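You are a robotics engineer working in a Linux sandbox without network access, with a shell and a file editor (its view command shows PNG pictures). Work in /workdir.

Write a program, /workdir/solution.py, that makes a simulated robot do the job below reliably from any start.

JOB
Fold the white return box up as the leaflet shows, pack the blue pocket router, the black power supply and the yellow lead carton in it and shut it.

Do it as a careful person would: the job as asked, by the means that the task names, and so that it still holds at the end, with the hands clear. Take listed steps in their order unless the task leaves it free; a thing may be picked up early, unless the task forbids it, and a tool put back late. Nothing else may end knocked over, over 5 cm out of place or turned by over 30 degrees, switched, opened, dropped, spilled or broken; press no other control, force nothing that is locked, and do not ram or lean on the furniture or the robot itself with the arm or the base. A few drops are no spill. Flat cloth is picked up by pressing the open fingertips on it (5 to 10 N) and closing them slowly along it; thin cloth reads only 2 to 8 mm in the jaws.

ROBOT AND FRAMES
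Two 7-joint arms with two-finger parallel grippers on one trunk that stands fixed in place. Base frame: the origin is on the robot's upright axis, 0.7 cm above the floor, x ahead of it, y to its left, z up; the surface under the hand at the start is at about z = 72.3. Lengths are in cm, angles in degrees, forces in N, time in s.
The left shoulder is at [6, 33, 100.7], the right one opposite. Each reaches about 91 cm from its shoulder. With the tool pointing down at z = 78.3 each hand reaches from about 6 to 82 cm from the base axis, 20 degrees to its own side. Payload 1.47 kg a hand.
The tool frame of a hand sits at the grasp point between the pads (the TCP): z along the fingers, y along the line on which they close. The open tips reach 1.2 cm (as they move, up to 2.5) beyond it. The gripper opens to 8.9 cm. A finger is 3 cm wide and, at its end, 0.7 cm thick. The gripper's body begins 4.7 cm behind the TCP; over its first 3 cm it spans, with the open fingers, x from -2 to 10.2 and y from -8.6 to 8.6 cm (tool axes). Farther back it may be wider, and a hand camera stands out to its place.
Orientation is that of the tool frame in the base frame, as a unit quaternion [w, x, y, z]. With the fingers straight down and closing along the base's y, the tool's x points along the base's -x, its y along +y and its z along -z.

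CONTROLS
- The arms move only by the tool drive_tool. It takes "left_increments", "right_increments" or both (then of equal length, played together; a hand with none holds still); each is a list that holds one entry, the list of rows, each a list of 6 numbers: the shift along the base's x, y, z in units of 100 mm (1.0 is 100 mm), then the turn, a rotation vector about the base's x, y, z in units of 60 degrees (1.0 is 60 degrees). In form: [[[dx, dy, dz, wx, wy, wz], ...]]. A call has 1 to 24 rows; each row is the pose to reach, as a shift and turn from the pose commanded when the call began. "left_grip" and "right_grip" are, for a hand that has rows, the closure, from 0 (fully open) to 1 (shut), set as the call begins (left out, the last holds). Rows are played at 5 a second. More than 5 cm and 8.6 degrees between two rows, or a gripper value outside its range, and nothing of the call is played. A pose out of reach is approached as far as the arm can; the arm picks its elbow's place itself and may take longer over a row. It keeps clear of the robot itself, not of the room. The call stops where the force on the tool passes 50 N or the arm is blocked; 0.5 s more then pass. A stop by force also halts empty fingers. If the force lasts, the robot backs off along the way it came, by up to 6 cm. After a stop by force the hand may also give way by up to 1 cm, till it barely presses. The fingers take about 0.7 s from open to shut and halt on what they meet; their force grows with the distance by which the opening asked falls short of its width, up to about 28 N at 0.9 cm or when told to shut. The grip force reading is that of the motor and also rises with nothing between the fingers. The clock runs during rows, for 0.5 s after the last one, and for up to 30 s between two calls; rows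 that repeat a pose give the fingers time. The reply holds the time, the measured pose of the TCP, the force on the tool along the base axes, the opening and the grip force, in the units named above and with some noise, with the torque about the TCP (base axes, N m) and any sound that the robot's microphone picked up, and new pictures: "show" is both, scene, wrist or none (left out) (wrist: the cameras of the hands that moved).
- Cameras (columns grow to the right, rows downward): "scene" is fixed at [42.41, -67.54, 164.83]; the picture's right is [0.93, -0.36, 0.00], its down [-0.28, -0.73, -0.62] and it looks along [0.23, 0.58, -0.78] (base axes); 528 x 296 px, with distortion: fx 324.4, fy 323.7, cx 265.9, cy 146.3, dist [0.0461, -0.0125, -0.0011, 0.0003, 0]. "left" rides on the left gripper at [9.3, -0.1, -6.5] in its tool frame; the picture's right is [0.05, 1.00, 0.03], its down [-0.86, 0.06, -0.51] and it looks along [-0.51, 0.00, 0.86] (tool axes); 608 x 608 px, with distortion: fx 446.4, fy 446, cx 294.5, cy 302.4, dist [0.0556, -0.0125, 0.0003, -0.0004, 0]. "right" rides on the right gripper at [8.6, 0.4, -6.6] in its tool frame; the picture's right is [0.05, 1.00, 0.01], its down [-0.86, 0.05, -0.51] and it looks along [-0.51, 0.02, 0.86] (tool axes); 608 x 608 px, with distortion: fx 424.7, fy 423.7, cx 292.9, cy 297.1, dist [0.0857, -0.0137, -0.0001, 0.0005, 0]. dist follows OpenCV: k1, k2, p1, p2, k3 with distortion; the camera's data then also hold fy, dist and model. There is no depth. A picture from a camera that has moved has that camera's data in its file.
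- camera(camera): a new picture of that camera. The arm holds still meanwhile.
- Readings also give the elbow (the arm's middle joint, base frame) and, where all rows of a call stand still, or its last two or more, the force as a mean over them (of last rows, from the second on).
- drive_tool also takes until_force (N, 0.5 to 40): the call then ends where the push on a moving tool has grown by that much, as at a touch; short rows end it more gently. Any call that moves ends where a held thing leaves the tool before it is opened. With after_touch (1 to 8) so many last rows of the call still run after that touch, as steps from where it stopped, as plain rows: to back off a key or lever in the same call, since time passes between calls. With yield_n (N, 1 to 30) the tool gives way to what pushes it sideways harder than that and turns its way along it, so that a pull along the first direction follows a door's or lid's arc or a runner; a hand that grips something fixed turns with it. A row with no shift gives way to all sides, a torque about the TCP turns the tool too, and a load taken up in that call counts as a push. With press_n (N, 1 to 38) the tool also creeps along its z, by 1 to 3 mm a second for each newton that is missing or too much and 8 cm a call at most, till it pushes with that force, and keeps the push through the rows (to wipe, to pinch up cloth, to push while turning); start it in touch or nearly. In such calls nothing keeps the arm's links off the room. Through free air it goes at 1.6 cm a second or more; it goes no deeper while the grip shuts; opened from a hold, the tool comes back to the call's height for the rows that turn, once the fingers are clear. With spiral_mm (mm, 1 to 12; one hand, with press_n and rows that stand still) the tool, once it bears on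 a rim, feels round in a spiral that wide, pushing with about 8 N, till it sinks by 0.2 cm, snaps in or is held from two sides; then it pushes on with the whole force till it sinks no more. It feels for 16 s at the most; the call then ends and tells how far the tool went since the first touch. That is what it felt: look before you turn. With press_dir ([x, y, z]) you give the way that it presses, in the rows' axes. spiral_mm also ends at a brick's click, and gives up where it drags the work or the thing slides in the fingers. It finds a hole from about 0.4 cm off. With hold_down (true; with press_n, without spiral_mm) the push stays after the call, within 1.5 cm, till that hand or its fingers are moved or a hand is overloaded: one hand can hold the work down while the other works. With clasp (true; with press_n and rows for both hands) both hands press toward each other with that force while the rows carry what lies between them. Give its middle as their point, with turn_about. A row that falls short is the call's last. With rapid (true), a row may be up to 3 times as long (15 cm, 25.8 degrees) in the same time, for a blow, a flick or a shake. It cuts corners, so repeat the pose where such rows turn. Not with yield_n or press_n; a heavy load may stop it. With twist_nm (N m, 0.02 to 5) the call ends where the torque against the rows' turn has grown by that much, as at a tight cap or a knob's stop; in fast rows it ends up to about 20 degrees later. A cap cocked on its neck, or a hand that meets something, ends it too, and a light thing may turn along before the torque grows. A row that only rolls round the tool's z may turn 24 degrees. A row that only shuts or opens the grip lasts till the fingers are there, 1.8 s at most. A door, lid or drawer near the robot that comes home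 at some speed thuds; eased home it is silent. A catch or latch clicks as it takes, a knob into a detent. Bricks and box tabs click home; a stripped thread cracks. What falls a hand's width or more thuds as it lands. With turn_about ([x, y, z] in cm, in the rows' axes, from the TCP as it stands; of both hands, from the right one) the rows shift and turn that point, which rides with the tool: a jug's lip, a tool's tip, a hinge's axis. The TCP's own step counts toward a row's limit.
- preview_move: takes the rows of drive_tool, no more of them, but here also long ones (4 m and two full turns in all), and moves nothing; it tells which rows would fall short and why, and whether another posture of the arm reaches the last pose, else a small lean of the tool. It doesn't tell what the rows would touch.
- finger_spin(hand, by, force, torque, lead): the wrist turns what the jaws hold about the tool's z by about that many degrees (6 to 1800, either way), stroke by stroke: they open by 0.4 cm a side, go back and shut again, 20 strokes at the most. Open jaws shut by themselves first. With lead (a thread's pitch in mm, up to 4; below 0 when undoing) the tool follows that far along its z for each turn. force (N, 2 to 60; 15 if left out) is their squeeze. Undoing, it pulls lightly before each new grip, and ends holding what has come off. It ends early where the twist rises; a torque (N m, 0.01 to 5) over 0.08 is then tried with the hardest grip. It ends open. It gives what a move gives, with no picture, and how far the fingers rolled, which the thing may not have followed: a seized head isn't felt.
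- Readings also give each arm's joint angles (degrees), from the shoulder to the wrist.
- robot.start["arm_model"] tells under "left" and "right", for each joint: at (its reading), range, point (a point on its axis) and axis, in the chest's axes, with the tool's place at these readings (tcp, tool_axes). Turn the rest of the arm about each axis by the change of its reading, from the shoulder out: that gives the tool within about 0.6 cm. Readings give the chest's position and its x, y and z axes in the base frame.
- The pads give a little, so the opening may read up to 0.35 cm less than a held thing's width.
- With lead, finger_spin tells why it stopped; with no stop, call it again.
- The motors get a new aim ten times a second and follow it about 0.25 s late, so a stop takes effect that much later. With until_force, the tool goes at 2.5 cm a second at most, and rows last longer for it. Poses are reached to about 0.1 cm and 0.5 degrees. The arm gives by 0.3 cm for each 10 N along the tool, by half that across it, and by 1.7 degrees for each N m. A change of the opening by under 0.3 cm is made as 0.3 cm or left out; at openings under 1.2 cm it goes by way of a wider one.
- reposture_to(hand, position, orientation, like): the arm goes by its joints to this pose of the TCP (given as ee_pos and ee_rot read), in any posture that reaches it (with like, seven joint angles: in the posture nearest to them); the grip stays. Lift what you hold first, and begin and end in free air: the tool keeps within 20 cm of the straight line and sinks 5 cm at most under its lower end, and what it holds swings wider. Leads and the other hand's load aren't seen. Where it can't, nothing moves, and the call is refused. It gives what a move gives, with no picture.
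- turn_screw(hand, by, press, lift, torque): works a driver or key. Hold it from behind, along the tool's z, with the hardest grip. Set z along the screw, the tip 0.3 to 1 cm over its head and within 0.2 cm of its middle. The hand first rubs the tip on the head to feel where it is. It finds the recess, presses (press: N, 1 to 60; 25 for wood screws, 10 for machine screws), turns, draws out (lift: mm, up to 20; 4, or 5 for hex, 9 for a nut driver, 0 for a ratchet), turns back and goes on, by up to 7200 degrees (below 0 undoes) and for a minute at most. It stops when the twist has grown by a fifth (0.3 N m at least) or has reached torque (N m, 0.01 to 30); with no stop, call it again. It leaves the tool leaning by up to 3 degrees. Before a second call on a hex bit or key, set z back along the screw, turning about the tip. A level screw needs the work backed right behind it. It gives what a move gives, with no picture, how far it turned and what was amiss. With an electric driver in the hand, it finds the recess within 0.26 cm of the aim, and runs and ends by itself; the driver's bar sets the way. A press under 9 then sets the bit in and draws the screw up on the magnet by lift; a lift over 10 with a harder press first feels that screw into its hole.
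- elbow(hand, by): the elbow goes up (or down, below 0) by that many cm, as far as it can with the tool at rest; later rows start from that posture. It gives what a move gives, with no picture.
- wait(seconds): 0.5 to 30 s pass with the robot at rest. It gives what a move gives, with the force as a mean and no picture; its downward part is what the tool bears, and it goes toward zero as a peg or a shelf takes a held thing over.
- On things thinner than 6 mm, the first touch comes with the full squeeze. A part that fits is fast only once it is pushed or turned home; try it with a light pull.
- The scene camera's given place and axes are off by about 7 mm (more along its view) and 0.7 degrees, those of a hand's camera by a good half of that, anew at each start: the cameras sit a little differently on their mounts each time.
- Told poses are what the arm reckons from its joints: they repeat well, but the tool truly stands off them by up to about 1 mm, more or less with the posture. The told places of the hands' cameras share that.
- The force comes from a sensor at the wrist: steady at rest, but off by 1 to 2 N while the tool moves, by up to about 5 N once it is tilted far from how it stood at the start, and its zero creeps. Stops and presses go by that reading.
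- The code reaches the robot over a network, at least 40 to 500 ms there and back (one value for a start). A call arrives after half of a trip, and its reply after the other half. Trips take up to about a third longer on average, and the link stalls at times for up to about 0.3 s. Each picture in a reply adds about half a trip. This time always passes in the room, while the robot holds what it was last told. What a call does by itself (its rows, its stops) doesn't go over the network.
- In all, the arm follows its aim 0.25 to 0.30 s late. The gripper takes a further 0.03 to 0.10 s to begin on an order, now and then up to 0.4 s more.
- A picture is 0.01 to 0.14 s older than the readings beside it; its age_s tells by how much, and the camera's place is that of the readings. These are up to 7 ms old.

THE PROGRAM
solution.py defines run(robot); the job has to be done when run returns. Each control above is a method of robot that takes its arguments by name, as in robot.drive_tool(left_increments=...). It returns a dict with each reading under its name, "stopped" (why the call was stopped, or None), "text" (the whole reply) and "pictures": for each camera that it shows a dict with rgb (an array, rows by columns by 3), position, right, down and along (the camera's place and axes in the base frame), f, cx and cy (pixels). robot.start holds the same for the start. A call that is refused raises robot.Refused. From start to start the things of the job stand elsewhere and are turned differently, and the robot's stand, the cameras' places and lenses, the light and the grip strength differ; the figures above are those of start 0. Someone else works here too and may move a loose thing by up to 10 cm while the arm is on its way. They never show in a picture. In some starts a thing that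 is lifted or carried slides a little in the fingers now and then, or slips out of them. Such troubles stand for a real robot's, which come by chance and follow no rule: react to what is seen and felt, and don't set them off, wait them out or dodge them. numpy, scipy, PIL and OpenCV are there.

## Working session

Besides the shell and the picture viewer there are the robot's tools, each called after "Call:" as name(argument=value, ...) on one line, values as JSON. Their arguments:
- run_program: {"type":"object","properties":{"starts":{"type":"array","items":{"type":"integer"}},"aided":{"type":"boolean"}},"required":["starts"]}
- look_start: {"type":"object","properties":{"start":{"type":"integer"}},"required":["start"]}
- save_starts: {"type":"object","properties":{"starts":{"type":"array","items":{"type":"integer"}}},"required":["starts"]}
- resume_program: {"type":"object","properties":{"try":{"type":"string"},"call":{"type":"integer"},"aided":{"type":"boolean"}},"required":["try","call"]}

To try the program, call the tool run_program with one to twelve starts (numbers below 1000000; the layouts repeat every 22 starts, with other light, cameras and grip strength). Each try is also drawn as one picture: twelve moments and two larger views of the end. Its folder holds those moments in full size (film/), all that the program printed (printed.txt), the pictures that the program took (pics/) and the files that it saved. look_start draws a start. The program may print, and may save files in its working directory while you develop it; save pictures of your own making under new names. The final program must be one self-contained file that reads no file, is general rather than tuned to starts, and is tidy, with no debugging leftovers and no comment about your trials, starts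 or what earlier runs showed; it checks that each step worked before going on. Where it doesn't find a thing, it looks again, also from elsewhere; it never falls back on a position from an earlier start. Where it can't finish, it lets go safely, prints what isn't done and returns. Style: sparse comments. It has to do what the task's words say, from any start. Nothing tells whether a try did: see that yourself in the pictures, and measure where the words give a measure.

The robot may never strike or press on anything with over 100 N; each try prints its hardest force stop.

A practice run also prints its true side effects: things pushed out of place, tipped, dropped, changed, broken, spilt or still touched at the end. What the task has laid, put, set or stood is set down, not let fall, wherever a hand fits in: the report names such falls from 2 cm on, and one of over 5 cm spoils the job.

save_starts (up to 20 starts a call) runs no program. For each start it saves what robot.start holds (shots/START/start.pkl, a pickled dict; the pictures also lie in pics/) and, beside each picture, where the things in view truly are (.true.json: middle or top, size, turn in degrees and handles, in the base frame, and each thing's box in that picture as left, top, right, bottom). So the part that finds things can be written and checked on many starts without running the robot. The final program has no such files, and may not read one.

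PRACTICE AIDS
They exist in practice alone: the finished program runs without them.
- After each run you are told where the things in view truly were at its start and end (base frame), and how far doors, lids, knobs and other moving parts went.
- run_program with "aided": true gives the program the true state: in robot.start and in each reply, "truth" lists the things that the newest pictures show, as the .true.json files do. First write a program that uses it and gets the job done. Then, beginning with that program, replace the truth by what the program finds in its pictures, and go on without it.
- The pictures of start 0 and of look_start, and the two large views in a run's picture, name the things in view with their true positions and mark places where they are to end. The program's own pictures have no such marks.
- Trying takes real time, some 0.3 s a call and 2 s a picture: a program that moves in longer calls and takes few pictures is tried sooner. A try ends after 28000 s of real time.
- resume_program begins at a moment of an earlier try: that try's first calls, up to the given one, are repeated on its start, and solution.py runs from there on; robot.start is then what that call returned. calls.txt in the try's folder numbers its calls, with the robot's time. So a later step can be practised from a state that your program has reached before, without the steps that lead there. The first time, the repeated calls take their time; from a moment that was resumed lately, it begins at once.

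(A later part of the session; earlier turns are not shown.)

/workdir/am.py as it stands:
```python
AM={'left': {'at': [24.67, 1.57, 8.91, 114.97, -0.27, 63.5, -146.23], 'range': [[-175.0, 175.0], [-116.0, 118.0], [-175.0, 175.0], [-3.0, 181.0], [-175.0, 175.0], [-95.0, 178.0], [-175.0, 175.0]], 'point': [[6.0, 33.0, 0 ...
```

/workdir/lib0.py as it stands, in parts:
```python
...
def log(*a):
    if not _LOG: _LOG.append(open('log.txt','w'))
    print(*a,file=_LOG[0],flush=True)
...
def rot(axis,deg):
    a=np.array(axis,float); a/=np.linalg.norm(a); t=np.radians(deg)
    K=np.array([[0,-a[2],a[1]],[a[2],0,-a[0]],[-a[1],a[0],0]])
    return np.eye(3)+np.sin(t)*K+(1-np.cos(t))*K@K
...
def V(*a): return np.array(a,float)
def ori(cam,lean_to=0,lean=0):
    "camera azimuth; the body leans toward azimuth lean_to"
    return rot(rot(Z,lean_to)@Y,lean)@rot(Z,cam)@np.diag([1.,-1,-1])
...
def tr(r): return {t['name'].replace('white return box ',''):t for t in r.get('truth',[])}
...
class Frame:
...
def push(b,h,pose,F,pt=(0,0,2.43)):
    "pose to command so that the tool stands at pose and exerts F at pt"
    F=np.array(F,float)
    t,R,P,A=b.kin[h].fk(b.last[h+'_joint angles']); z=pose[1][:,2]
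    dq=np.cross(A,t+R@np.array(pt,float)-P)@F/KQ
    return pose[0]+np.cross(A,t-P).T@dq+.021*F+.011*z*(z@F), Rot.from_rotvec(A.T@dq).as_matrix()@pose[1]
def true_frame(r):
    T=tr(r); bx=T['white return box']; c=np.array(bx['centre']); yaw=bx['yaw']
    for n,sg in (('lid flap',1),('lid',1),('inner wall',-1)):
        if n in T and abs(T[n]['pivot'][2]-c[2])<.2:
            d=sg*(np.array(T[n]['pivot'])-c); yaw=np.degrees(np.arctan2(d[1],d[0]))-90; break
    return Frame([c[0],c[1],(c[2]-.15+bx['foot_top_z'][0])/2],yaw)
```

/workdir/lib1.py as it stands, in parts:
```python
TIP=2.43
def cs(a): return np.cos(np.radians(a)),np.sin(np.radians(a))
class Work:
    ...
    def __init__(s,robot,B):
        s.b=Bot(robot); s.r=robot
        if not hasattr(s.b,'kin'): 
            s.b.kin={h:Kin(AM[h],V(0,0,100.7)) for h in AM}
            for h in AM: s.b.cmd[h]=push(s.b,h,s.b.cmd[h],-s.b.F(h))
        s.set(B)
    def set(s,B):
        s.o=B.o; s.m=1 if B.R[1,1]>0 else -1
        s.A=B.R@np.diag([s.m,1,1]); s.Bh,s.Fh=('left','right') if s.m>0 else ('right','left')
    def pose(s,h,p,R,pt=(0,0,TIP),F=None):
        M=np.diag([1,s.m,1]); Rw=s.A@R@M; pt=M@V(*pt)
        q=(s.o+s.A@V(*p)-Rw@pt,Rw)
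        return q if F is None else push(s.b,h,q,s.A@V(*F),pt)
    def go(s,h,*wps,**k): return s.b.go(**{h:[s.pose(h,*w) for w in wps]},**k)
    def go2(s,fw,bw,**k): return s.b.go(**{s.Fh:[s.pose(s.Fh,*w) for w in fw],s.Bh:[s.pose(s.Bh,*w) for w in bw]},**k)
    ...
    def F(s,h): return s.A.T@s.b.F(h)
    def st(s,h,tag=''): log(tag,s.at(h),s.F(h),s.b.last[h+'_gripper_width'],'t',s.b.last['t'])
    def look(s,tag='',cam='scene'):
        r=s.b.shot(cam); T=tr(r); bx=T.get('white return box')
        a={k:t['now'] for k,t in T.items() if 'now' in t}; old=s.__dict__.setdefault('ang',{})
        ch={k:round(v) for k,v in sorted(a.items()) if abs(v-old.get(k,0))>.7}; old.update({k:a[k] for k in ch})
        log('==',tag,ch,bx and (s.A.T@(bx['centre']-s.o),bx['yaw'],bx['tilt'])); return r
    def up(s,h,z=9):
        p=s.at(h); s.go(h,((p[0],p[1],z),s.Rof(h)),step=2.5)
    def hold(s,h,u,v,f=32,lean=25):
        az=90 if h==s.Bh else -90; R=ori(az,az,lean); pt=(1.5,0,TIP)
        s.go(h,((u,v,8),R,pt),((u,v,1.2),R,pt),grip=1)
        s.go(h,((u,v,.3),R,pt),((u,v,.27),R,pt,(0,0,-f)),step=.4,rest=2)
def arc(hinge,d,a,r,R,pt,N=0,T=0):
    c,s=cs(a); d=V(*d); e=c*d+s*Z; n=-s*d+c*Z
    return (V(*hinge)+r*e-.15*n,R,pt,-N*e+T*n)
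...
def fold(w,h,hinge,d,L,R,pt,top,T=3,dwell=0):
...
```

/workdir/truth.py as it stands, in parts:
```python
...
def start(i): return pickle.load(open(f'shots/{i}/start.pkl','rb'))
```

Call:
resume_program(try="026_start7", call=108, aided=true)

```text
start 7: the program ran to its end; ended at 315 s after 34 calls; force stops 0; side effects: return box lid is still touched; picture: runs/027_start7/film.png
truly, at the start (base frame, cm): white return box middle [55.1, -11.3, 72.9], turned 3.0 degrees; blue pocket router middle [51.0, -36.8, 73.8], turned 72.0 degrees; white return box inside top [55.1, -11.1, 73.1], turned 3.0 degrees; black power supply middle [58.2, 32.3, 73.9], turned -36.0 degrees; yellow lead carton middle [66.0, -35.7, 73.9], turned 14.0 degrees; white return box left lid wing middle [42.6, 8.9, 72.9], turned to 0.0 degrees (shut 90.0, open 0.0); white return box lid middle [54.1, 9.2, 72.9], turned to 0.0 degrees (shut 90.0, open 0.0); white return box left back ear middle [42.1, -1.5, 72.9], turned to 0.0 degrees (shut 90.0, open 0.0); white return box back wall middle [54.6, -0.8, 72.9], turned to -0.0 degrees (shut 90.0, open 0.0); white return box lid flap middle [53.6, 18.7, 72.9], turned to 0.0 degrees (shut 90.0, open 0.0); white return box left side middle [42.6, -12.0, 72.9], turned to 0.0 degrees (shut 90.0, open 0.0); white return box right lid wing middle [65.6, 10.1, 72.9], turned to 0.0 degrees (shut 90.0, open 0.0); white return box right back ear middle [67.1, -0.2, 72.9], turned to 0.0 degrees (shut 90.0, open 0.0); white return box left front ear middle [43.2, -22.7, 72.9], turned to -0.0 degrees (shut 90.0, open 0.0); white return box inner wall middle [55.9, -27.1, 72.9], turned to 0.0 degrees (shut 90.0, open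 0.0); white return box wall top middle [55.8, -24.5, 72.9], turned to -0.0 degrees (shut 90.0, open 0.0)
truly, at the end (base frame, cm): white return box middle [54.4, -9.9, 73.0], turned 0.0 degrees; blue pocket router middle [51.0, -36.8, 73.8], turned 72.0 degrees; white return box inside top [54.4, -9.7, 73.1], turned 0.0 degrees; yellow lead carton middle [66.0, -35.7, 73.9], turned 14.0 degrees; white return box back wall middle [54.5, 0.6, 72.9], turned to -0.1 degrees (shut 90.0, open 0.0); white return box lid middle [54.5, 10.6, 72.9], turned to 0.1 degrees (shut 90.0, open 0.0); white return box lid flap middle [54.6, 18.2, 74.9], turned to 93.1 degrees (shut 90.0, open 0.0); white return box right back ear middle [62.0, -1.8, 75.3], turned to 83.7 degrees (shut 90.0, open 0.0); white return box left back ear middle [46.9, -1.7, 75.3], turned to 83.6 degrees (shut 90.0, open 0.0); white return box right lid wing middle [64.1, 10.9, 74.7], turned to 93.3 degrees (shut 90.0, open 0.0); white return box left lid wing middle [44.9, 11.0, 74.8], turned to 91.5 degrees (shut 90.0, open 0.0); white return box right side middle [64.6, -9.9, 75.3], turned to 90.1 degrees (shut 90.0, open 0.0); white return box left side middle [44.3, -9.8, 75.3], turned to 90.0 degrees (shut 90.0, open 0.0); white return box wall top middle [54.4, -17.7, 77.6], turned to 92.2 degrees (shut 90.0, open 0.0); white return box front wall middle [54.4, -18.1, 75.3], turned to 89.4 degrees (shut 90.0, open 0.0); box leaflet middle [87.7, -11.9, 86.1], turned -84.0 degrees
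truly, parts that move: white return box left lid wing turns from 90 (shut) to 0 (open) degrees: 0 at the start, 0 to 169.8 on the way, 91.5 at the end; white return box lid turns from 90 (shut) to 0 (open) degrees: 0 at the start, 0 to 0.1 on the way, 0.1 at the end; white return box left back ear turns from 90 (shut) to 0 (open) degrees: 0 at the start, 0 to 83.7 on the way, 83.6 at the end; white return box back wall turns from 90 (shut) to 0 (open) degrees: -0 at the start, -0.1 to -0 on the way, -0.1 at the end; white return box lid flap turns from 90 (shut) to 0 (open) degrees: 0 at the start, 0 to 172 on the way, 93.1 at the end; white return box left side turns from 90 (shut) to 0 (open) degrees: 0 at the start, 0 to 90.1 on the way, 90 at the end; white return box right lid wing turns from 90 (shut) to 0 (open) degrees: 0 at the start, 0 to 172 on the way, 93.3 at the end; white return box right back ear turns from 90 (shut) to 0 (open) degrees: 0 at the start, 0 to 83.8 on the way, 83.7 at the end
```

```bash
/workdir/L
```

```text
runs/027_start7
 [-0.85 27.43 9.19] [ 0.1 -0.2 -0.4] 0.0 t 240.9
 [ 0.14 14.92 13.01] [ 0.4 0.1 -0.4] 0.0 t 244.0
== {fr wall: 89, inner wall: 87, L bk ear: 84, L side: 90, R bk ear: 84, R side: 90, wall top: 92} (([-0.49, 1.21, 0.12]), 1.0, 0)
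[54.4 -9.8 72.78] [[ 1. -0.01 0. ]
 [ 0.01 1. 0. ]
 [ 0. 0. 1. ]]
edge [14.07 22.04 0.08] [12.36 0.5 -0.14] 0.0 t 257.0
30 [13.45 22.08 2.04] [11.65 0.64 0.49] 0.0 t 260.0
90 [10.2 22.1 3.46] [ 3.74 -0.25 1.35] 0.0 t 265.8
top [ 6.95 22.1 0.7 ] [-0.02 0.01 4.69] 0.0 t 268.9
== pressed {R lid wing: 172} (([0. , 0. , 0.22]), 1.0, 0)
== wing {R lid wing: 93} (([0. , 0. , 0.22]), 1.0, 0)
edge [-14.2 22.06 0.06] [-14.33 1.12 3.28] 0.0 t 278.4
30 [-13.46 22.17 1.94] [-10.83 0.8 -0.1 ] 0.0 t 281.5
90 [-10.24 22.02 3.45] [-3.96 -0.01 0.49] 0.0 t 286.4
top [-6.95 22.07 0.8 ] [ 1.35 -0.94 3.52] 0.0 t 289.5
== pressed {L lid wing: 170} (([0. , 0. , 0.22]), 0.0, 0)
== wing {L lid wing: 92} (([0. , 0. , 0.22]), 0.0, 0)
== {} (([0. , 0. , 0.22]), 0.0, 0)
edge [-0.05 33.52 -0.01] [-1.88 12.81 2.05] 0.0 t 299.7
30 [-0.03 33.01 1.92] [-0.7 12.67 0.97] 0.0 t 302.8
90 [-0.01 29.72 3.39] [-0.07 3.5 1.03] 0.0 t 307.7
top [ 0.02 26.57 0.65] [ 0.67 -0.95 3.55] 0.0 t 310.8
== pressed {lid flap: 172} (([ 0. , -0.1 , 0.18]), 0.0, 0)
== flap {lid flap: 93} (([ 0. , -0.1 , 0.18]), 0.0, 0)
[54.4 -9.9 72.82] [[ 1. 0.01 0. ]
 [-0.01 1. 0. ]
 [ 0. 0. 1. ]]
142 314.8 s camera
```

```bash
cd /workdir && python3 - <<'E'
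s=open('lib1.py').read()
print(s[100:600])
s=s.replace("""            for h in AM: s.b.cmd[h]=push(s.b,h,s.b.cmd[h],-s.b.F(h))
""","""        if robot.start['t']>0:
            for h in AM: s.b.cmd[h]=push(s.b,h,s.b.cmd[h],-s.b.F(h))
""")
s+='''
def lidpt(be,la,r,R,pt,T=0,off=0):
    c,s=cs(be); H=V(0,8.15+4.7*c,.15+4.7*s); c,s=cs(be+la)
    return arc(H+off*V(0,-s,c),(0,1,0),be+la,r,R,pt,0,T)
def guard(w,F,f=20):
    R=ori(-90,-90,12); pt=(-.4,0,TIP)
    w.go(F,((0,-8.3,9),R,pt),((0,-8.3,5.6),R,pt),grip=1)
    w.go(F,((0,-8.3,5),R,pt),((0,-8.3,5),R,pt,(0,0,-f)),step=.4,rest=2); w.st(F,'guard')
'''
open('lib1.py','w').write(s)
E
cat > exp.py <<'E'
def run(robot):
    w=Work(robot,Frame([54.4,-9.9,72.78],-.4)); F,B=w.Fh,w.Bh
    w.up(F,13); w.go(F,((0,2,13),ori(-90,-90,20))); w.st(F); w.b.cmd[F]=w.b.pose(F)
    guard(w,F); w.set(true_frame(w.look())); log(w.o,w.A)
    w.go(B,((0,28.1,8),ori(0)),grip=.7); w.go(B,((0,28.1,2),ori(0)),step=1.5); w.go(B,((0,28.1,2),ori(0)),grip=1,rest=4); w.st(B)
    def wp(a):
        c,s=cs(a); return (V(0,8.15+20*c,.15+20*s),ori(0,-90,a*.5),(0,0,TIP+1.85))
    w.go(B,*[wp(a) for a in range(0,61,6)],rest=2); w.st(B); w.look('60')
    w.go(B,*[wp(a) for a in range(54,29,-6)],rest=2); w.go(B,wp(30),grip=.6,rest=3)
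    p,R,pt=wp(30); w.go(B,(p-6*R[:,2],R,pt)); w.look('rest')
    R=ori(90,90,30); pt=(-1.5,0,TIP-1.5)
    w.go(B,((0,30,18),R),lidpt(24,0,16.5,R,pt),lidpt(26,0,15.45,R,pt))
    w.go(B,*[lidpt(a,5,15.45,ori(90,90,min(30,90-a)),pt) for a in range(30,86,5)],rest=2); w.st(B); w.look('85')
    R=ori(90); pt=(-1.5,0,TIP)
    w.go(B,*[lidpt(90,a,13.5,R,pt,1) for a in range(10,41,10)],rest=2); w.st(B); w.look('40')
    R=ori(90,90,0)
    for a,r in ((55,12.5),(65,11.5),(72,11),(78,10.5),(84,10.5)):
        w.go(B,lidpt(90,a,r,R,pt,2),rest=2,step=1); w.st(B,w.F(F)); w.look(a)
    w.go(F,((0,-10,6),ori(-90,-90,12)),((0,-14,10),ori(-90,-90,12))); w.look()
    for a,T in ((88,3),(90,5),(90,12),(90,20)):
        w.go(B,lidpt(90,a,10.5,R,pt,T),rest=2,step=.4); w.st(B); w.look(a)
    w.go(B,((0,-1,20),R),step=1); w.look('free'); robot.wait(seconds=10); w.look()
E
cat lib0.py am.py lib1.py exp.py > solution.py
```

```text
 box frame: u away from the robot, v to the lid"
    def __init__(s,robot,B):
        s.b=Bot(robot); s.r=robot
        if not hasattr(s.b,'kin'): 
            s.b.kin={h:Kin(AM[h],V(0,0,100.7)) for h in AM}
            for h in AM: s.b.cmd[h]=push(s.b,h,s.b.cmd[h],-s.b.F(h))
        s.set(B)
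    def set(s,B):
        s.o=B.o; s.m=1 if B.R[1,1]>0 else -1
        s.A=B.R@np.diag([s.m,1,1]); s.Bh,s.Fh=('left','right') if s.m>0 else ('right','left')
    def pose(s,h,p,R,pt=(0,0,TIP),F=None):
      
```

Call:
resume_program(try="027_start7", call=141, aided=true)

```text
start 7: the program ran to its end; ended at 394 s after 43 calls; force stops 1, the hardest at 57 N; side effects: none; picture: runs/028_start7/film.png
truly, at the start (base frame, cm): white return box middle [55.1, -11.3, 72.9], turned 3.0 degrees; blue pocket router middle [51.0, -36.8, 73.8], turned 72.0 degrees; white return box inside top [55.1, -11.1, 73.1], turned 3.0 degrees; black power supply middle [58.2, 32.3, 73.9], turned -36.0 degrees; yellow lead carton middle [66.0, -35.7, 73.9], turned 14.0 degrees; white return box left lid wing middle [42.6, 8.9, 72.9], turned to 0.0 degrees (shut 90.0, open 0.0); white return box lid middle [54.1, 9.2, 72.9], turned to 0.0 degrees (shut 90.0, open 0.0); white return box left back ear middle [42.1, -1.5, 72.9], turned to 0.0 degrees (shut 90.0, open 0.0); white return box back wall middle [54.6, -0.8, 72.9], turned to -0.0 degrees (shut 90.0, open 0.0); white return box lid flap middle [53.6, 18.7, 72.9], turned to 0.0 degrees (shut 90.0, open 0.0); white return box left side middle [42.6, -12.0, 72.9], turned to 0.0 degrees (shut 90.0, open 0.0); white return box right lid wing middle [65.6, 10.1, 72.9], turned to 0.0 degrees (shut 90.0, open 0.0); white return box right back ear middle [67.1, -0.2, 72.9], turned to 0.0 degrees (shut 90.0, open 0.0); white return box left front ear middle [43.2, -22.7, 72.9], turned to -0.0 degrees (shut 90.0, open 0.0); white return box inner wall middle [55.9, -27.1, 72.9], turned to 0.0 degrees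 (shut 90.0, open 0.0); white return box wall top middle [55.8, -24.5, 72.9], turned to -0.0 degrees (shut 90.0, open 0.0)
truly, at the end (base frame, cm): white return box middle [52.4, -12.3, 72.9], turned 0.0 degrees; blue pocket router middle [51.0, -36.8, 73.8], turned 72.0 degrees; white return box inside top [52.4, -12.2, 73.1], turned 0.0 degrees; yellow lead carton middle [66.0, -35.7, 73.9], turned 14.0 degrees; white return box wall top middle [52.4, -20.2, 77.6], turned to 92.3 degrees (shut 90.0, open 0.0); white return box front wall middle [52.4, -20.5, 75.3], turned to 89.4 degrees (shut 90.0, open 0.0); white return box inner wall middle [52.4, -19.8, 75.3], turned to 86.8 degrees (shut 90.0, open 0.0); white return box right front ear middle [59.6, -20.2, 75.3], turned to 89.6 degrees (shut 90.0, open 0.0); white return box left front ear middle [45.1, -20.1, 75.3], turned to 89.6 degrees (shut 90.0, open 0.0); white return box right side middle [62.6, -12.4, 75.3], turned to 89.6 degrees (shut 90.0, open 0.0); white return box left side middle [42.3, -12.3, 75.3], turned to 89.5 degrees (shut 90.0, open 0.0); white return box right back ear middle [60.0, -4.3, 75.3], turned to 83.7 degrees (shut 90.0, open 0.0); white return box left back ear middle [45.0, -4.2, 75.3], turned to 83.5 degrees (shut 90.0, open 0.0); white return box back wall middle [52.5, -1.9, 73.5], turned to 14.3 degrees (shut 90.0, open 0.0); white return box lid middle [52.6, 7.8, 75.8], turned to -1.5 degrees (shut 90.0, open 0.0); white return box left lid wing middle [42.9, 7.8, 77.6], turned to 91.5 degrees (shut 90.0, open 0.0)
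truly, parts that move: white return box left lid wing turns from 90 (shut) to 0 (open) degrees: 0 at the start, 0 to 169.8 on the way, 91.5 at the end; white return box lid turns from 90 (shut) to 0 (open) degrees: 0 at the start, -2.1 to 13.6 on the way, -1.5 at the end; white return box left back ear turns from 90 (shut) to 0 (open) degrees: 0 at the start, 0 to 86.4 on the way, 83.5 at the end; white return box back wall turns from 90 (shut) to 0 (open) degrees: -0 at the start, -0.1 to 14.3 on the way, 14.3 at the end; white return box lid flap turns from 90 (shut) to 0 (open) degrees: 0 at the start, 0 to 172 on the way, 101.7 at the end; white return box left side turns from 90 (shut) to 0 (open) degrees: 0 at the start, 0 to 90 on the way, 89.5 at the end; white return box right lid wing turns from 90 (shut) to 0 (open) degrees: 0 at the start, 0 to 93.3 on the way, 93.3 at the end; white return box right back ear turns from 90 (shut) to 0 (open) degrees: 0 at the start, 0 to 86.5 on the way, 83.7 at the end
```

```bash
/workdir/L
```

```text
runs/028_start7
 [-0.02 2. 13.1 ] [ 0.3 -0.2 -0.3] 0.0 t 318.4
guard [ 0.05 -8.72 4.87] [-0.4 -1.02 21.28] 0.0 t 322.5
== {fr wall: 89, inner wall: 87, L bk ear: 84, L fr ear: 90, L lid wing: 92, L side: 90, lid flap: 93, R bk ear: 84, R fr ear: 90, R side: 90, wall top: 92} (([-0.5 , -0.3 , 0.22]), 0.0, 0)
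[ 53.9 -10.2 72.82] [[1. 0. 0.]
 [0. 1. 0.]
 [0. 0. 1.]]
 [-0.12 28.18 1.95] [ 0.48 1.24 -0.29] 0.33 t 331.6
 [-0.18 17.35 19.01] [0.88 1.27 0.33] 0.33 t 335.1
== 60 {lid: 13, lid flap: 58, R bk ear: 86, R lid wing: 93} (([-0.1 , 0. , 0.18]), 0.0, 1)
== rest {lid: -1, lid flap: 76, R bk ear: 84} (([0. , 0. , 0.18]), 0.0, 0)
 [-0.06 10.16 18.55] [-0.06 -0.28 -0.26] 3.61 t 350.8
== 85 {bk wall: 12, lid: -2} (([0. , 0. , 0.08]), 0.0, 0)
 [-0.05 1.08 15.18] [ 0.06 -0.46 -0.47] 3.61 t 353.4
== 40 {} (([0. , 0. , 0.08]), 0.0, 0)
[-0.14 -0.88 21.51] [-0.11 -0.57 11.97] [ 0.03 0.01 -0.51] 3.61 t 356.0
== 55 {} (([0. , 0. , 0.08]), 0.0, 0)
[-0.11 -0.93 21.55] [-0.14 -0.69 9.68] [-0.01 -0.23 -0.25] 3.61 t 358.4
== 65 {} (([0. , 0. , 0.08]), 0.0, 0)
[ 1.21 -0.94 20.81] [ 0.08 -1.05 9.14] [-2.45 1.7 10.81] 3.61 t 360.6
== 72 {} (([0. , 0. , 0.18]), 0.0, 0)
[ 2.61 -0.42 20.19] [ 0.3 -1.31 8.97] [-4.69 2.31 21.61] 3.61 t 362.9
== 78 {} (([0. , 0. , 0.18]), 0.0, 0)
[ 2.67 -5.2 20.24] [ 0.52 -1.85 8.85] [-6.71 3.43 32.57] 3.61 t 365.0
== 84 {} (([0. , 0. , 0.78]), 0.0, 5)
 ! {stopped: stopped in row 3 (L hand): the force on the tool passed its limit at 57 N (the readings are from after the , t: 367.2}
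== {bk wall: 14} (([-1.5 , -2.1 , 0.08]), 0.0, 0)
 [-0.24 -4.3 10.09] [-0.54 1.48 6.36] 3.61 t 369.7
== 88 {} (([-1.5 , -2.1 , 0.08]), 0.0, 0)
 [-0.21 -4.37 9.91] [-0.84 2.08 10.21] 3.61 t 371.9
== 90 {} (([-1.5 , -2.1 , 0.08]), 0.0, 0)
 [-0.28 -4.36 9.65] [-1.26 2.45 14.94] 3.61 t 374.1
== 90 {} (([-1.5 , -2.1 , 0.08]), 0.0, 0)
 [-0.41 -4.33 9.31] [-2.05 2.88 19.99] 3.61 t 376.5
== 90 {} (([-1.5 , -2.1 , 0.08]), 0.0, 0)
== free {} (([-1.5 , -2.1 , 0.08]), 0.0, 0)
== {} (([-1.5 , -2.1 , 0.08]), 0.0, 0)
184 393.9 s camera
```

```bash
cd /workdir && ls runs/028_start7/film runs/028_start7/pics | tr '\n' ' '; ./S s=0.8 7 8
```

```text
runs/028_start7/film: 00_235s.png 01_266s.png 02_296s.png 03_323s.png 04_342s.png 05_354s.png 06_361s.png 07_365s.png 08_370s.png 09_374s.png 10_382s.png 11_394s.png  runs/028_start7/pics: 184_scene.json 184_scene.png 189_scene.json 189_scene.png 193_scene.json 193_scene.png 196_scene.json 196_scene.png 198_scene.json 198_scene.png 200_scene.json 200_scene.png 202_scene.json 202_scene.png 204_scene.json 204_scene.png 206_scene.json 206_scene.png 208_scene.json 208_scene.png 210_scene.json 210_scene.png 212_scene.json 212_scene.png 214_scene.json 214_scene.png 216_scene.json 216_scene.png 218_scene.json 218_scene.png 220_scene.json 220_scene.png 222_scene.json 222_scene.png /workdir/runs/028_start7/pics/204_scene.png
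/workdir/runs/028_start7/pics/206_scene.png
```

View /workdir/v/a.png

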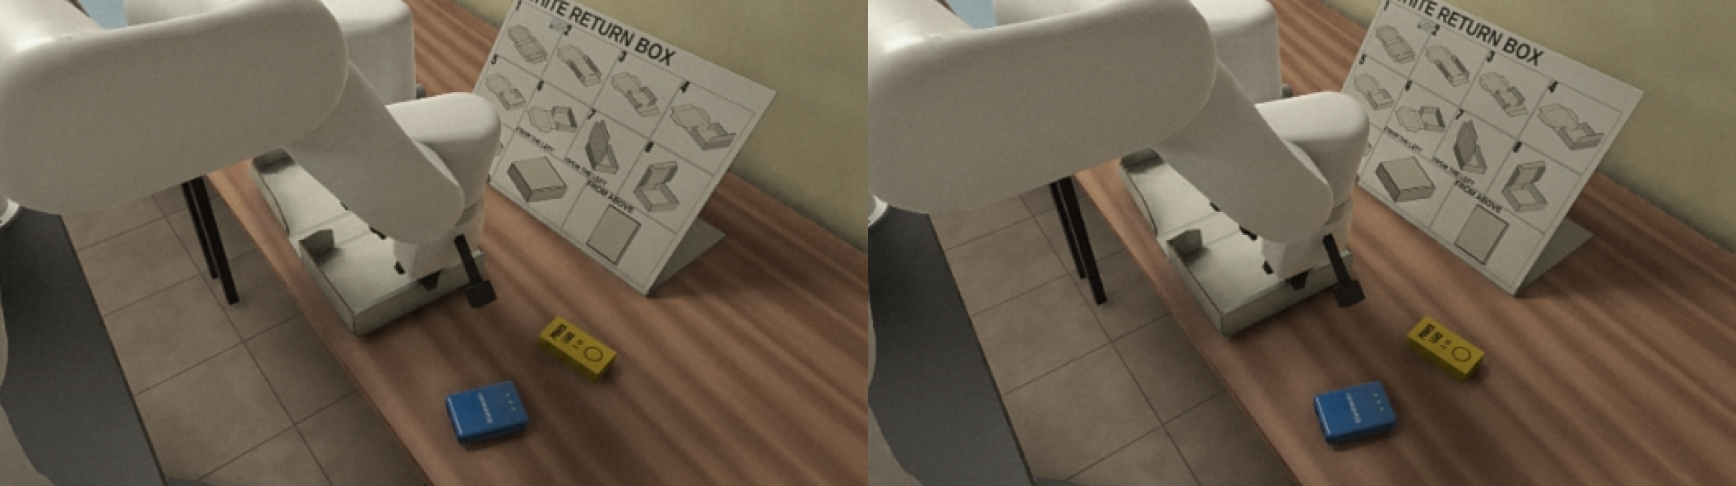

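```bash
cd /workdir
sed -n 142,160p runs/028_start7/calls.txt | tr '\n' ';'; cat >> lib1.py <<'E'
def lidface(be,la,r,R,T=0):
    c,s=cs(be+la); n=R.T@V(0,-s,c)
    return lidpt(be,la,r,R,(0,0,TIP),T,-1.5*abs(n[0])-.47*abs(n[1]))
def shut(w,a0):
    F,B=w.Fh,w.Bh; H=(0,8.15,.15)
    R=ori(90,90,25); pt=(-1.5,0,TIP-2)
    w.go(B,arc(H,Y,a0+25,25,R,pt),arc(H,Y,a0,22,R,pt),grip=1)
    w.go(B,arc(H,Y,a0,20.15,R,pt,3),step=.5)
    w.go(B,*[arc(H,Y,a,20.05,R,pt,3,1) for a in range(a0,66,5)],rest=2); w.st(B); w.look('65')
    w.go(B,*[lidface(a,12,13,R,1) for a in range(60,91,6)],rest=2); w.st(B); w.look('90')
    w.go(B,*[lidface(90,a,13,R,1) for a in range(16,41,6)],rest=2); w.st(B); w.look('40')
    for a,r in ((55,12.5),(65,11.5),(70,11),(74,11),(78,11),(82,11)):
        w.go(B,lidface(90,a,r,R,2),rest=2,step=1); w.st(B,w.F(F)); w.look(a)
        if np.linalg.norm(w.F(B))>20: return
    w.go(F,((0,-10,6),ori(-90,-90,12)),((0,-14,10),ori(-90,-90,12))); w.look()
    for a,T in ((86,3),(88,3),(90,5),(90,12),(90,20)):
        w.go(B,lidface(90,a,11,R,T),rest=2,step=.4); w.st(B); w.look(a)
    w.go(B,((0,-1,10),R),((0,6,22),R),step=1); w.look('free'); w.r.wait(seconds=10); w.look()
E
cat > exp.py <<'E'
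def run(robot):
    w=Work(robot,Frame([53.9,-10.2,72.78],0)); F,B=w.Fh,w.Bh
    shut(w,11)
E
cat lib0.py am.py lib1.py exp.py > solution.py
```

```text
142 316.6 s drive_tool;143 318.4 s drive_tool;144 320.1 s drive_tool;145 322.5 s drive_tool;146 322.9 s camera;147 327.4 s drive_tool;148 329.3 s drive_tool;149 331.6 s drive_tool;150 335.1 s drive_tool;151 335.4 s camera;152 337.9 s drive_tool;153 339.8 s drive_tool;154 341.9 s drive_tool;155 342.3 s camera;156 347.1 s drive_tool;157 350.8 s drive_tool;158 351.2 s camera;159 353.4 s drive_tool;160 353.8 s camera;
```

Call:
resume_program(try="028_start7", call=154, aided=true)

```text
start 7: the program ran to its end; ended at 365 s after 14 calls; force stops 0; side effects: return box roll is still touched; return box lid is still touched; return box flap is still touched; picture: runs/029_start7/film.png
truly, at the start (base frame, cm): white return box middle [55.1, -11.3, 72.9], turned 3.0 degrees; blue pocket router middle [51.0, -36.8, 73.8], turned 72.0 degrees; white return box inside top [55.1, -11.1, 73.1], turned 3.0 degrees; black power supply middle [58.2, 32.3, 73.9], turned -36.0 degrees; yellow lead carton middle [66.0, -35.7, 73.9], turned 14.0 degrees; white return box left lid wing middle [42.6, 8.9, 72.9], turned to 0.0 degrees (shut 90.0, open 0.0); white return box lid middle [54.1, 9.2, 72.9], turned to 0.0 degrees (shut 90.0, open 0.0); white return box left back ear middle [42.1, -1.5, 72.9], turned to 0.0 degrees (shut 90.0, open 0.0); white return box back wall middle [54.6, -0.8, 72.9], turned to -0.0 degrees (shut 90.0, open 0.0); white return box lid flap middle [53.6, 18.7, 72.9], turned to 0.0 degrees (shut 90.0, open 0.0); white return box left side middle [42.6, -12.0, 72.9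], turned to 0.0 degrees (shut 90.0, open 0.0); white return box right lid wing middle [65.6, 10.1, 72.9], turned to 0.0 degrees (shut 90.0, open 0.0); white return box right back ear middle [67.1, -0.2, 72.9], turned to 0.0 degrees (shut 90.0, open 0.0); white return box left front ear middle [43.2, -22.7, 72.9], turned to -0.0 degrees (shut 90.0, open 0.0); white return box inner wall middle [55.9, -27.1, 72.9], turned to 0.0 degrees (shut 90.0, open 0.0); white return box wall top middle [55.8, -24.5, 72.9], turned to -0.0 degrees (shut 90.0, open 0.0)
truly, at the end (base frame, cm): white return box middle [53.9, -10.2, 72.9], turned 0.0 degrees; blue pocket router middle [51.0, -36.8, 73.8], turned 72.0 degrees; yellow lead carton middle [66.0, -35.7, 73.9], turned 14.0 degrees; white return box wall top middle [53.9, -18.0, 77.6], turned to 92.3 degrees (shut 90.0, open 0.0); white return box lid flap middle [53.9, -16.9, 83.1], turned to 60.7 degrees (shut 90.0, open 0.0); white return box front wall middle [53.9, -18.4, 75.3], turned to 89.3 degrees (shut 90.0, open 0.0); white return box lid middle [53.9, -8.5, 80.9], turned to 70.4 degrees (shut 90.0, open 0.0); white return box inner wall middle [53.9, -17.7, 75.3], turned to 86.8 degrees (shut 90.0, open 0.0); white return box left lid wing middle [44.2, -9.5, 79.4], turned to 91.3 degrees (shut 90.0, open 0.0); white return box right lid wing middle [63.5, -9.5, 79.4], turned to 93.1 degrees (shut 90.0, open 0.0); white return box back wall middle [53.9, -1.8, 75.3], turned to 84.2 degrees (shut 90.0, open 0.0); white return box left side middle [43.7, -10.2, 75.3], turned to 89.5 degrees (shut 90.0, open 0.0); white return box right side middle [64.0, -10.2, 75.3], turned to 89.5 degrees (shut 90.0, open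 0.0); white return box left back ear middle [46.4, -2.3, 75.3], turned to 89.2 degrees (shut 90.0, open 0.0); white return box right back ear middle [61.4, -2.3, 75.3], turned to 89.2 degrees (shut 90.0, open 0.0); box leaflet middle [87.7, -11.9, 86.1], turned -84.0 degrees
truly, parts that move: white return box left lid wing turns from 90 (shut) to 0 (open) degrees: 0 at the start, 0 to 91.5 on the way, 91.3 at the end; white return box lid turns from 90 (shut) to 0 (open) degrees: 0 at the start, -0.8 to 70.4 on the way, 70.4 at the end; white return box left back ear turns from 90 (shut) to 0 (open) degrees: 0 at the start, 0 to 90 on the way, 89.2 at the end; white return box back wall turns from 90 (shut) to 0 (open) degrees: -0 at the start, -0.1 to 90.5 on the way, 84.2 at the end; white return box lid flap turns from 90 (shut) to 0 (open) degrees: 0 at the start, 0 to 93.1 on the way, 60.7 at the end; white return box left side turns from 90 (shut) to 0 (open) degrees: 0 at the start, 0 to 90 on the way, 89.5 at the end; white return box right lid wing turns from 90 (shut) to 0 (open) degrees: 0 at the start, 0 to 93.3 on the way, 93.1 at the end; white return box right back ear turns from 90 (shut) to 0 (open) degrees: 0 at the start, 0 to 90 on the way, 89.2 at the end
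```

```bash
/workdir/L
```

```text
runs/029_start7
 [-0.2 18.35 15.02] [-0.07 0.8 -0.6 ] 0.0 t 351.8
== 65 {bk wall: 50, fr wall: 90, L bk ear: 86, L lid wing: 92, L side: 90, lid: 10, lid flap: 76, R bk ear: 87, R lid wing: 93, wall top: 92} (([0. , 0. , 0.52]), 0.0, 2)
 [-0.08 6.69 17.78] [ 0.24 0.63 -0.53] 0.0 t 354.7
== 90 {bk wall: 90, L bk ear: 90, R bk ear: 90} (([0. , 0. , 0.52]), 0.0, 3)
 [-0.08 0.43 15.29] [0.16 1.05 0.01] 0.0 t 357.6
== 40 {lid: 38} (([0. , 0. , 0.62]), 0.0, 3)
[ 0.82 -1.12 21.06] [-0.12 -1.91 12.2 ] [0.43 0.75 0.08] 0.0 t 360.1
== 55 {lid: 55} (([0. , 0. , 0.22]), 0.0, 0)
[ 1.7 -1.42 19.98] [-0.06 -2.19 10.67] [-5.08 6.62 13.33] 0.0 t 362.5
== 65 {lid: 61, lid flap: 78} (([0. , 0. , 0.12]), 0.0, 0)
[ 1.28 -7.05 19.09] [-0.04 -2. 10.03] [-9.25 10.37 20.02] 0.0 t 364.6
== 70 {bk wall: 84, lid: 70, lid flap: 61} (([0. , 0. , 0.12]), 0.0, 0)
168 365.1 s camera
```

```bash
cd /workdir
cat > exp.py <<'E'
def run(robot):
    w=Work(robot,Frame([53.9,-10.2,72.78],0)); F,B=w.Fh,w.Bh
    def wp(a):
        c,s=cs(a); return (V(0,8.15+20*c,.15+20*s),ori(0,-90,a*1.1),(0,0,TIP+1.85))
    w.go(B,*[wp(a) for a in range(0,51,5)],rest=2); w.st(B); robot.wait(seconds=10); w.look('50')
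    w.go(B,*[wp(a) for a in range(45,14,-5)],rest=2); w.go(B,wp(15),grip=.6,rest=3)
    p,R,pt=wp(15); w.go(B,(p-6*R[:,2],R,pt)); w.look('rest')
    shut(w,10)
E
cat lib0.py am.py lib1.py exp.py > solution.py
```

```text
(no output)
```

Call:
resume_program(try="028_start7", call=149, aided=true)

```text
start 7: the program ran to its end; ended at 414 s after 43 calls; force stops 0; side effects: none; picture: runs/030_start7/film.png
truly, at the start (base frame, cm): white return box middle [55.1, -11.3, 72.9], turned 3.0 degrees; blue pocket router middle [51.0, -36.8, 73.8], turned 72.0 degrees; white return box inside top [55.1, -11.1, 73.1], turned 3.0 degrees; black power supply middle [58.2, 32.3, 73.9], turned -36.0 degrees; yellow lead carton middle [66.0, -35.7, 73.9], turned 14.0 degrees; white return box left lid wing middle [42.6, 8.9, 72.9], turned to 0.0 degrees (shut 90.0, open 0.0); white return box lid middle [54.1, 9.2, 72.9], turned to 0.0 degrees (shut 90.0, open 0.0); white return box left back ear middle [42.1, -1.5, 72.9], turned to 0.0 degrees (shut 90.0, open 0.0); white return box back wall middle [54.6, -0.8, 72.9], turned to -0.0 degrees (shut 90.0, open 0.0); white return box lid flap middle [53.6, 18.7, 72.9], turned to 0.0 degrees (shut 90.0, open 0.0); white return box left side middle [42.6, -12.0, 72.9], turned to 0.0 degrees (shut 90.0, open 0.0); white return box right lid wing middle [65.6, 10.1, 72.9], turned to 0.0 degrees (shut 90.0, open 0.0); white return box right back ear middle [67.1, -0.2, 72.9], turned to 0.0 degrees (shut 90.0, open 0.0); white return box left front ear middle [43.2, -22.7, 72.9], turned to -0.0 degrees (shut 90.0, open 0.0); white return box inner wall middle [55.9, -27.1, 72.9], turned to 0.0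 degrees (shut 90.0, open 0.0); white return box wall top middle [55.8, -24.5, 72.9], turned to -0.0 degrees (shut 90.0, open 0.0)
truly, at the end (base frame, cm): white return box middle [53.4, -9.7, 72.9], turned 0.0 degrees; blue pocket router middle [51.0, -36.8, 73.8], turned 72.0 degrees; white return box inside top [53.4, -9.5, 73.1], turned 0.0 degrees; yellow lead carton middle [66.0, -35.7, 73.9], turned 14.0 degrees; white return box lid flap middle [53.4, -5.8, 90.4], turned to 91.3 degrees (shut 90.0, open 0.0); white return box wall top middle [53.5, -17.6, 77.6], turned to 92.3 degrees (shut 90.0, open 0.0); white return box front wall middle [53.5, -17.9, 75.3], turned to 89.4 degrees (shut 90.0, open 0.0); white return box inner wall middle [53.5, -17.2, 75.3], turned to 86.8 degrees (shut 90.0, open 0.0); white return box lid middle [53.4, -1.3, 83.9], turned to 57.3 degrees (shut 90.0, open 0.0); white return box right lid wing middle [63.0, -3.1, 83.6], turned to 93.2 degrees (shut 90.0, open 0.0); white return box left lid wing middle [43.8, -3.2, 83.6], turned to 91.5 degrees (shut 90.0, open 0.0); white return box right side middle [63.6, -9.7, 75.3], turned to 89.5 degrees (shut 90.0, open 0.0); white return box left side middle [43.3, -9.7, 75.3], turned to 89.5 degrees (shut 90.0, open 0.0); white return box back wall middle [53.4, -0.1, 74.8], turned to 52.9 degrees (shut 90.0, open 0.0); white return box right back ear middle [61.0, -1.7, 75.3], turned to 86.8 degrees (shut 90.0, open 0.0); white return box left back ear middle [45.9, -1.7, 75.3], turned to 86.8 degrees (shut 90.0, open 0.0)
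truly, parts that move: white return box left lid wing turns from 90 (shut) to 0 (open) degrees: 0 at the start, 0 to 91.5 on the way, 91.5 at the end; white return box lid turns from 90 (shut) to 0 (open) degrees: 0 at the start, 0 to 92.4 on the way, 57.3 at the end; white return box left back ear turns from 90 (shut) to 0 (open) degrees: 0 at the start, 0 to 90 on the way, 86.8 at the end; white return box back wall turns from 90 (shut) to 0 (open) degrees: -0 at the start, -0.1 to 90.5 on the way, 52.9 at the end; white return box lid flap turns from 90 (shut) to 0 (open) degrees: 0 at the start, 0 to 107.6 on the way, 91.3 at the end; white return box left side turns from 90 (shut) to 0 (open) degrees: 0 at the start, 0 to 90 on the way, 89.5 at the end; white return box right lid wing turns from 90 (shut) to 0 (open) degrees: 0 at the start, 0 to 93.3 on the way, 93.2 at the end; white return box right back ear turns from 90 (shut) to 0 (open) degrees: 0 at the start, 0 to 90 on the way, 86.8 at the end
```

```bash
/workdir/L
```

```text
runs/030_start7
 [-0.07 19.61 16.54] [-0.91 1.04 0.41] 0.29 t 335.1
== 50 {bk wall: 36, fr wall: 89, L bk ear: 85, L lid wing: 92, L side: 90, lid: 16, lid flap: 92, R bk ear: 85, R lid wing: 93, wall top: 92} (([0. , 0. , 0.32]), 0.0, 1)
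== rest {bk wall: 13, L bk ear: 84, lid: 2, lid flap: 90, R bk ear: 84} (([0. , 0. , 0.22]), 0.0, 0)
 [-0.01 17.17 15.66] [ 0.37 0.8 -0.6 ] 0.0 t 363.7
== 65 {bk wall: 50, L bk ear: 86, lid: 15, R bk ear: 86} (([0. , 0. , 0.62]), 0.0, 3)
 [ 0.05 6.74 17.83] [ 0.16 0.4 -0.85] 0.0 t 366.7
== 90 {bk wall: 86, fr wall: 90, L bk ear: 89, lid: 14, R bk ear: 89} (([0. , 0. , 0.62]), 0.0, 3)
 [-0.01 0.4 15.23] [0.32 0.99 0.04] 0.0 t 369.5
== 40 {bk wall: 90, L bk ear: 90, lid: 38, R bk ear: 90} (([0. , 0. , 0.62]), 0.0, 3)
[ 0.71 -1.17 21.06] [-0.01 -1.91 12.23] [0.47 0.65 0.33] 0.0 t 372.1
== 55 {fr wall: 89, lid: 55} (([0. , 0. , 0.22]), 0.0, 0)
[ 0.9 -0.57 20.95] [-0.03 -2.22 9.78] [-0.12 -0.31 1.45] 0.0 t 374.5
== 65 {lid: 65, lid flap: 92} (([0. , 0. , 0.12]), 0.0, 0)
[ 0.89 -0.62 21.05] [ 0.01 -2.06 8.76] [-0.09 -0.46 1.81] 0.0 t 376.6
== 70 {bk wall: 90, lid: 71, lid flap: 99} (([0. , 0. , 0.12]), 0.0, 0)
[ 0.89 -0.65 21.02] [-0.02 -2.27 8.09] [0.36 0.37 0.99] 0.0 t 378.6
== 74 {lid: 75, lid flap: 103} (([0. , 0. , 0.22]), 0.0, 0)
[ 0.88 -0.65 20.98] [-0. -2.44 7.46] [-0.1 0.12 1.17] 0.0 t 380.6
== 78 {bk wall: 90, lid: 78, lid flap: 104} (([0. , 0. , 0.12]), 0.0, 0)
[ 0.91 -0.67 20.83] [ 0.02 -2.54 6.88] [-0.79 0.81 2.42] 0.0 t 382.6
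== 82 {lid: 82, lid flap: 108} (([0. , 0. , 0.12]), 0.0, 0)
== {lid: 83, lid flap: 95} (([0. , 0. , 0.12]), 0.0, 0)
 [-0.01 -2.71 6.02] [0.44 0.38 0.68] 0.0 t 386.8
== 86 {lid: 87, lid flap: 93} (([0. , 0. , 0.12]), 0.0, 0)
 [-0. -2.72 5.65] [ 0.04 -0.03 0.34] 0.0 t 388.8
== 88 {lid: 89} (([0. , 0. , 0.12]), 0.0, 0)
 [-0.02 -2.71 5.21] [-0.05 0.05 1.03] 0.0 t 391.1
== 90 {lid: 92} (([0. , 0. , 0.12]), 0.0, 0)
 [-0.05 -2.66 5.18] [-0.38 0.38 8.48] 0.0 t 393.3
== 90 {} (([0. , 0. , 0.12]), 0.0, 0)
 [-0.04 -2.67 5.16] [-0.08 -0.02 16.04] 0.0 t 395.4
== 90 {} (([0. , 0. , 0.12]), 0.0, 0)
== free {bk wall: 53, L bk ear: 87, lid: 57, lid flap: 91, R bk ear: 87} (([-0.5 , 0.5 , 0.12]), 0.0, 0)
== {} (([-0.5 , 0.5 , 0.12]), 0.0, 0)
192 413.5 s camera
```

```bash
cd /workdir
python3 - <<'E'
s=open('lib1.py').read()
s=s[:s.index('def guard(')]+'''
def guard_wp(lean,f=20):
    c,s=cs(lean*.35); return ((0,-8.3,5),ori(-90,-90,lean),(-.2,0,TIP),(0,f*s,-f*c))
def guard(w,F):
    p,R,pt,_=guard_wp(30)
    w.go(F,((0,-9,10),R,pt),((0,-8.4,5.6),R,pt),grip=1)
    w.go(F,(p,R,pt),guard_wp(30),step=.4,rest=2); w.st(F,'guard')
def lidface(be,la,r,R,T=0):
    c,s=cs(be+la); n=R.T@V(0,-s,c)
    return lidpt(be,la,r,R,(0,0,TIP),T,-1.5*abs(n[0])-.47*abs(n[1]))
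def back(w):
    B=w.Bh; H=(0,8.15,.15); R=ori(90,90,1); pt=V(-1.5,0,TIP); e=V(0,31.95,0); d=Y
    w.go(B,(e+.8*d+9*Z,R,pt),(e+.8*d+Z,R,pt),grip=1)
    w.go(B,(e+.6*d,R,pt,-Z),(e,R,pt,-Z),(e,R,pt,-6*d-.5*Z),step=.3,rest=2); w.st(B,'edge')
    for A in ((0,.5,1,2,4,7,10,14,18),(22,26,30,34),(38,42,46,50)):
        w.go(B,*[arc(H,d,a,23.8-.12*min(1,a/25)**2,R,pt,6,1) for a in A],rest=2); w.st(B,A[-1]); w.look('',B)
    w.go(B,*[arc(H,d,a,23.8-.12*min(1,a/50)**2,R,pt,5,0) for a in (44,38,32,26,20,15)],arc(H,d,14,25,R,pt)); w.look('rest',B)
    R=ori(90,90,20); pt=(-1.5,0,TIP-1.5)
    w.go(B,arc(H,Y,8,25.5,R,pt)); w.go(B,arc(H,Y,8,23.8,R,pt,3),step=.5)
    w.go(B,*[arc(H,Y,a,23.7,R,pt,3,1) for a in range(8,60,5)],rest=2); w.st(B); w.look('58',B)
    w.go(B,*[lidface(a,12,17-(a-50)*.1,R,1) for a in range(50,93,6)],rest=2); w.st(B); w.look('90',B); w.r.wait(seconds=10)
    w.go(B,*[lidface(a,0,14,R) for a in range(95,69,-8)],lidface(65,0,22,R)); w.look('rest',B)
def shut(w,a0):
    F,B=w.Fh,w.Bh; H=(0,8.15,.15)
    R=ori(90,90,33); pt=(-1.5,0,TIP-2)
    w.go(B,((0,28,26),R),arc(H,Y,a0+8,27,R,pt),arc(H,Y,a0,23,R,pt),grip=1)
    w.go(B,arc(H,Y,a0,20.15,R,pt,2),step=.5)
    w.go(B,*[arc(H,Y,a,20.05,R,pt,2,1) for a in range(a0,58,5)],rest=2); w.st(B); w.look('57')
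    w.go(B,*[lidface(a,8,13,R,1) for a in range(54,91,6)],rest=2); w.st(B); w.look('90')
    w.go(B,*[lidface(90,a,13-a*.04,R,1) for a in range(16,53,6)],rest=2); w.st(B); w.look('52')
    for a,l in ((60,30),(65,30),(66,20),(67,12),(70,6),(74,6),(78,6),(81,6)):
        w.go2([guard_wp(l)],[lidface(90,a,10.5,R,1)],rest=2,step=1); w.st(B,w.F(F)); w.look(a)
        if np.linalg.norm(w.F(B))>15: return
    R6=ori(-90,-90,6)
    w.go(F,((0,-8.5,5.4),R6),((0,-11,5.6),R6),((0,-15,10),R6),step=1); w.look()
    for a,T in ((86,2),(90,3),(92,6)):
        w.go(B,lidface(90,a,10.5,R,T),rest=2,step=.4); w.st(B); w.look(a)
    w.r.wait(seconds=20)
    w.go(B,((0,-2,10),R),((0,6,22),R),step=1); w.look('free'); w.r.wait(seconds=30); w.look()
'''
open('lib1.py','w').write(s)
E
cat > exp.py <<'E'
def lid_frame(w):
    T=tr(w.look()); T.update(tr(w.look('',w.Bh))); d=np.array(T['lid flap']['pivot'])-T['back wall']['pivot']; yaw=np.degrees(np.arctan2(d[1],d[0]))-90
    o=np.array(T['lid']['centre'])-20.5*rot(Z,yaw)@Y; o[2]=72.78; w.set(Frame(o,yaw)); log(o,yaw)
def run(robot):
    w=Work(robot,Frame([54.9,-11.0,72.78],.7)); F,B=w.Fh,w.Bh
    w.hold(F,0,-4,lean=15); w.up(B,12); w.set(true_frame(w.look()))
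    back(w)
    w.go(B,((0,30,26),ori(90))); w.up(F,14); R=ori(-90,-90,25); pt=(1.5,0,TIP)
    w.go(F,((0,8,17),R,pt),((0,17.5,14),R,pt)); w.look('above'); w.go(F,((0,17.5,1),R,pt),step=1); w.look('rocked')
    w.go(F,((0,17.5,.3),R,pt),((0,17.5,.27),R,pt,(0,0,-32)),step=.4,rest=2); w.st(F); lid_frame(w)
    w.go(B,((5,28,12),ori(90)))
    for s in (1,-1):
        fold(w,B,(s*9.7,23,.15),(s,0,0),3.9,rot(Y,s)@ori(90),(0,-s*.47,TIP),172,5); w.look('wing'); w.go(B,((0,29,10),ori(90)))
    lid_frame(w)
    fold(w,B,(0,28.15,.15),(0,1,0),3.8,ori(90,90,1),(-1.5,0,TIP),125,4); w.look('flap')
    w.go(B,((0,33,26),ori(90))); w.go(F,((0,17.5,2),R,pt),((0,17.5,22),R,pt),step=1.5); w.look('free')
    R=ori(-90); w.go(F,((0,3,22),R)); w.go(F,((0,3,1),R),step=1); w.go(F,((0,3,.3),R,(0,0,TIP),(0,0,-3))); w.up(F,10); w.set(true_frame(w.look('back'))); log(w.o,w.A)
E
cat lib0.py am.py lib1.py exp.py > solution.py
```

```text
(no output)
```

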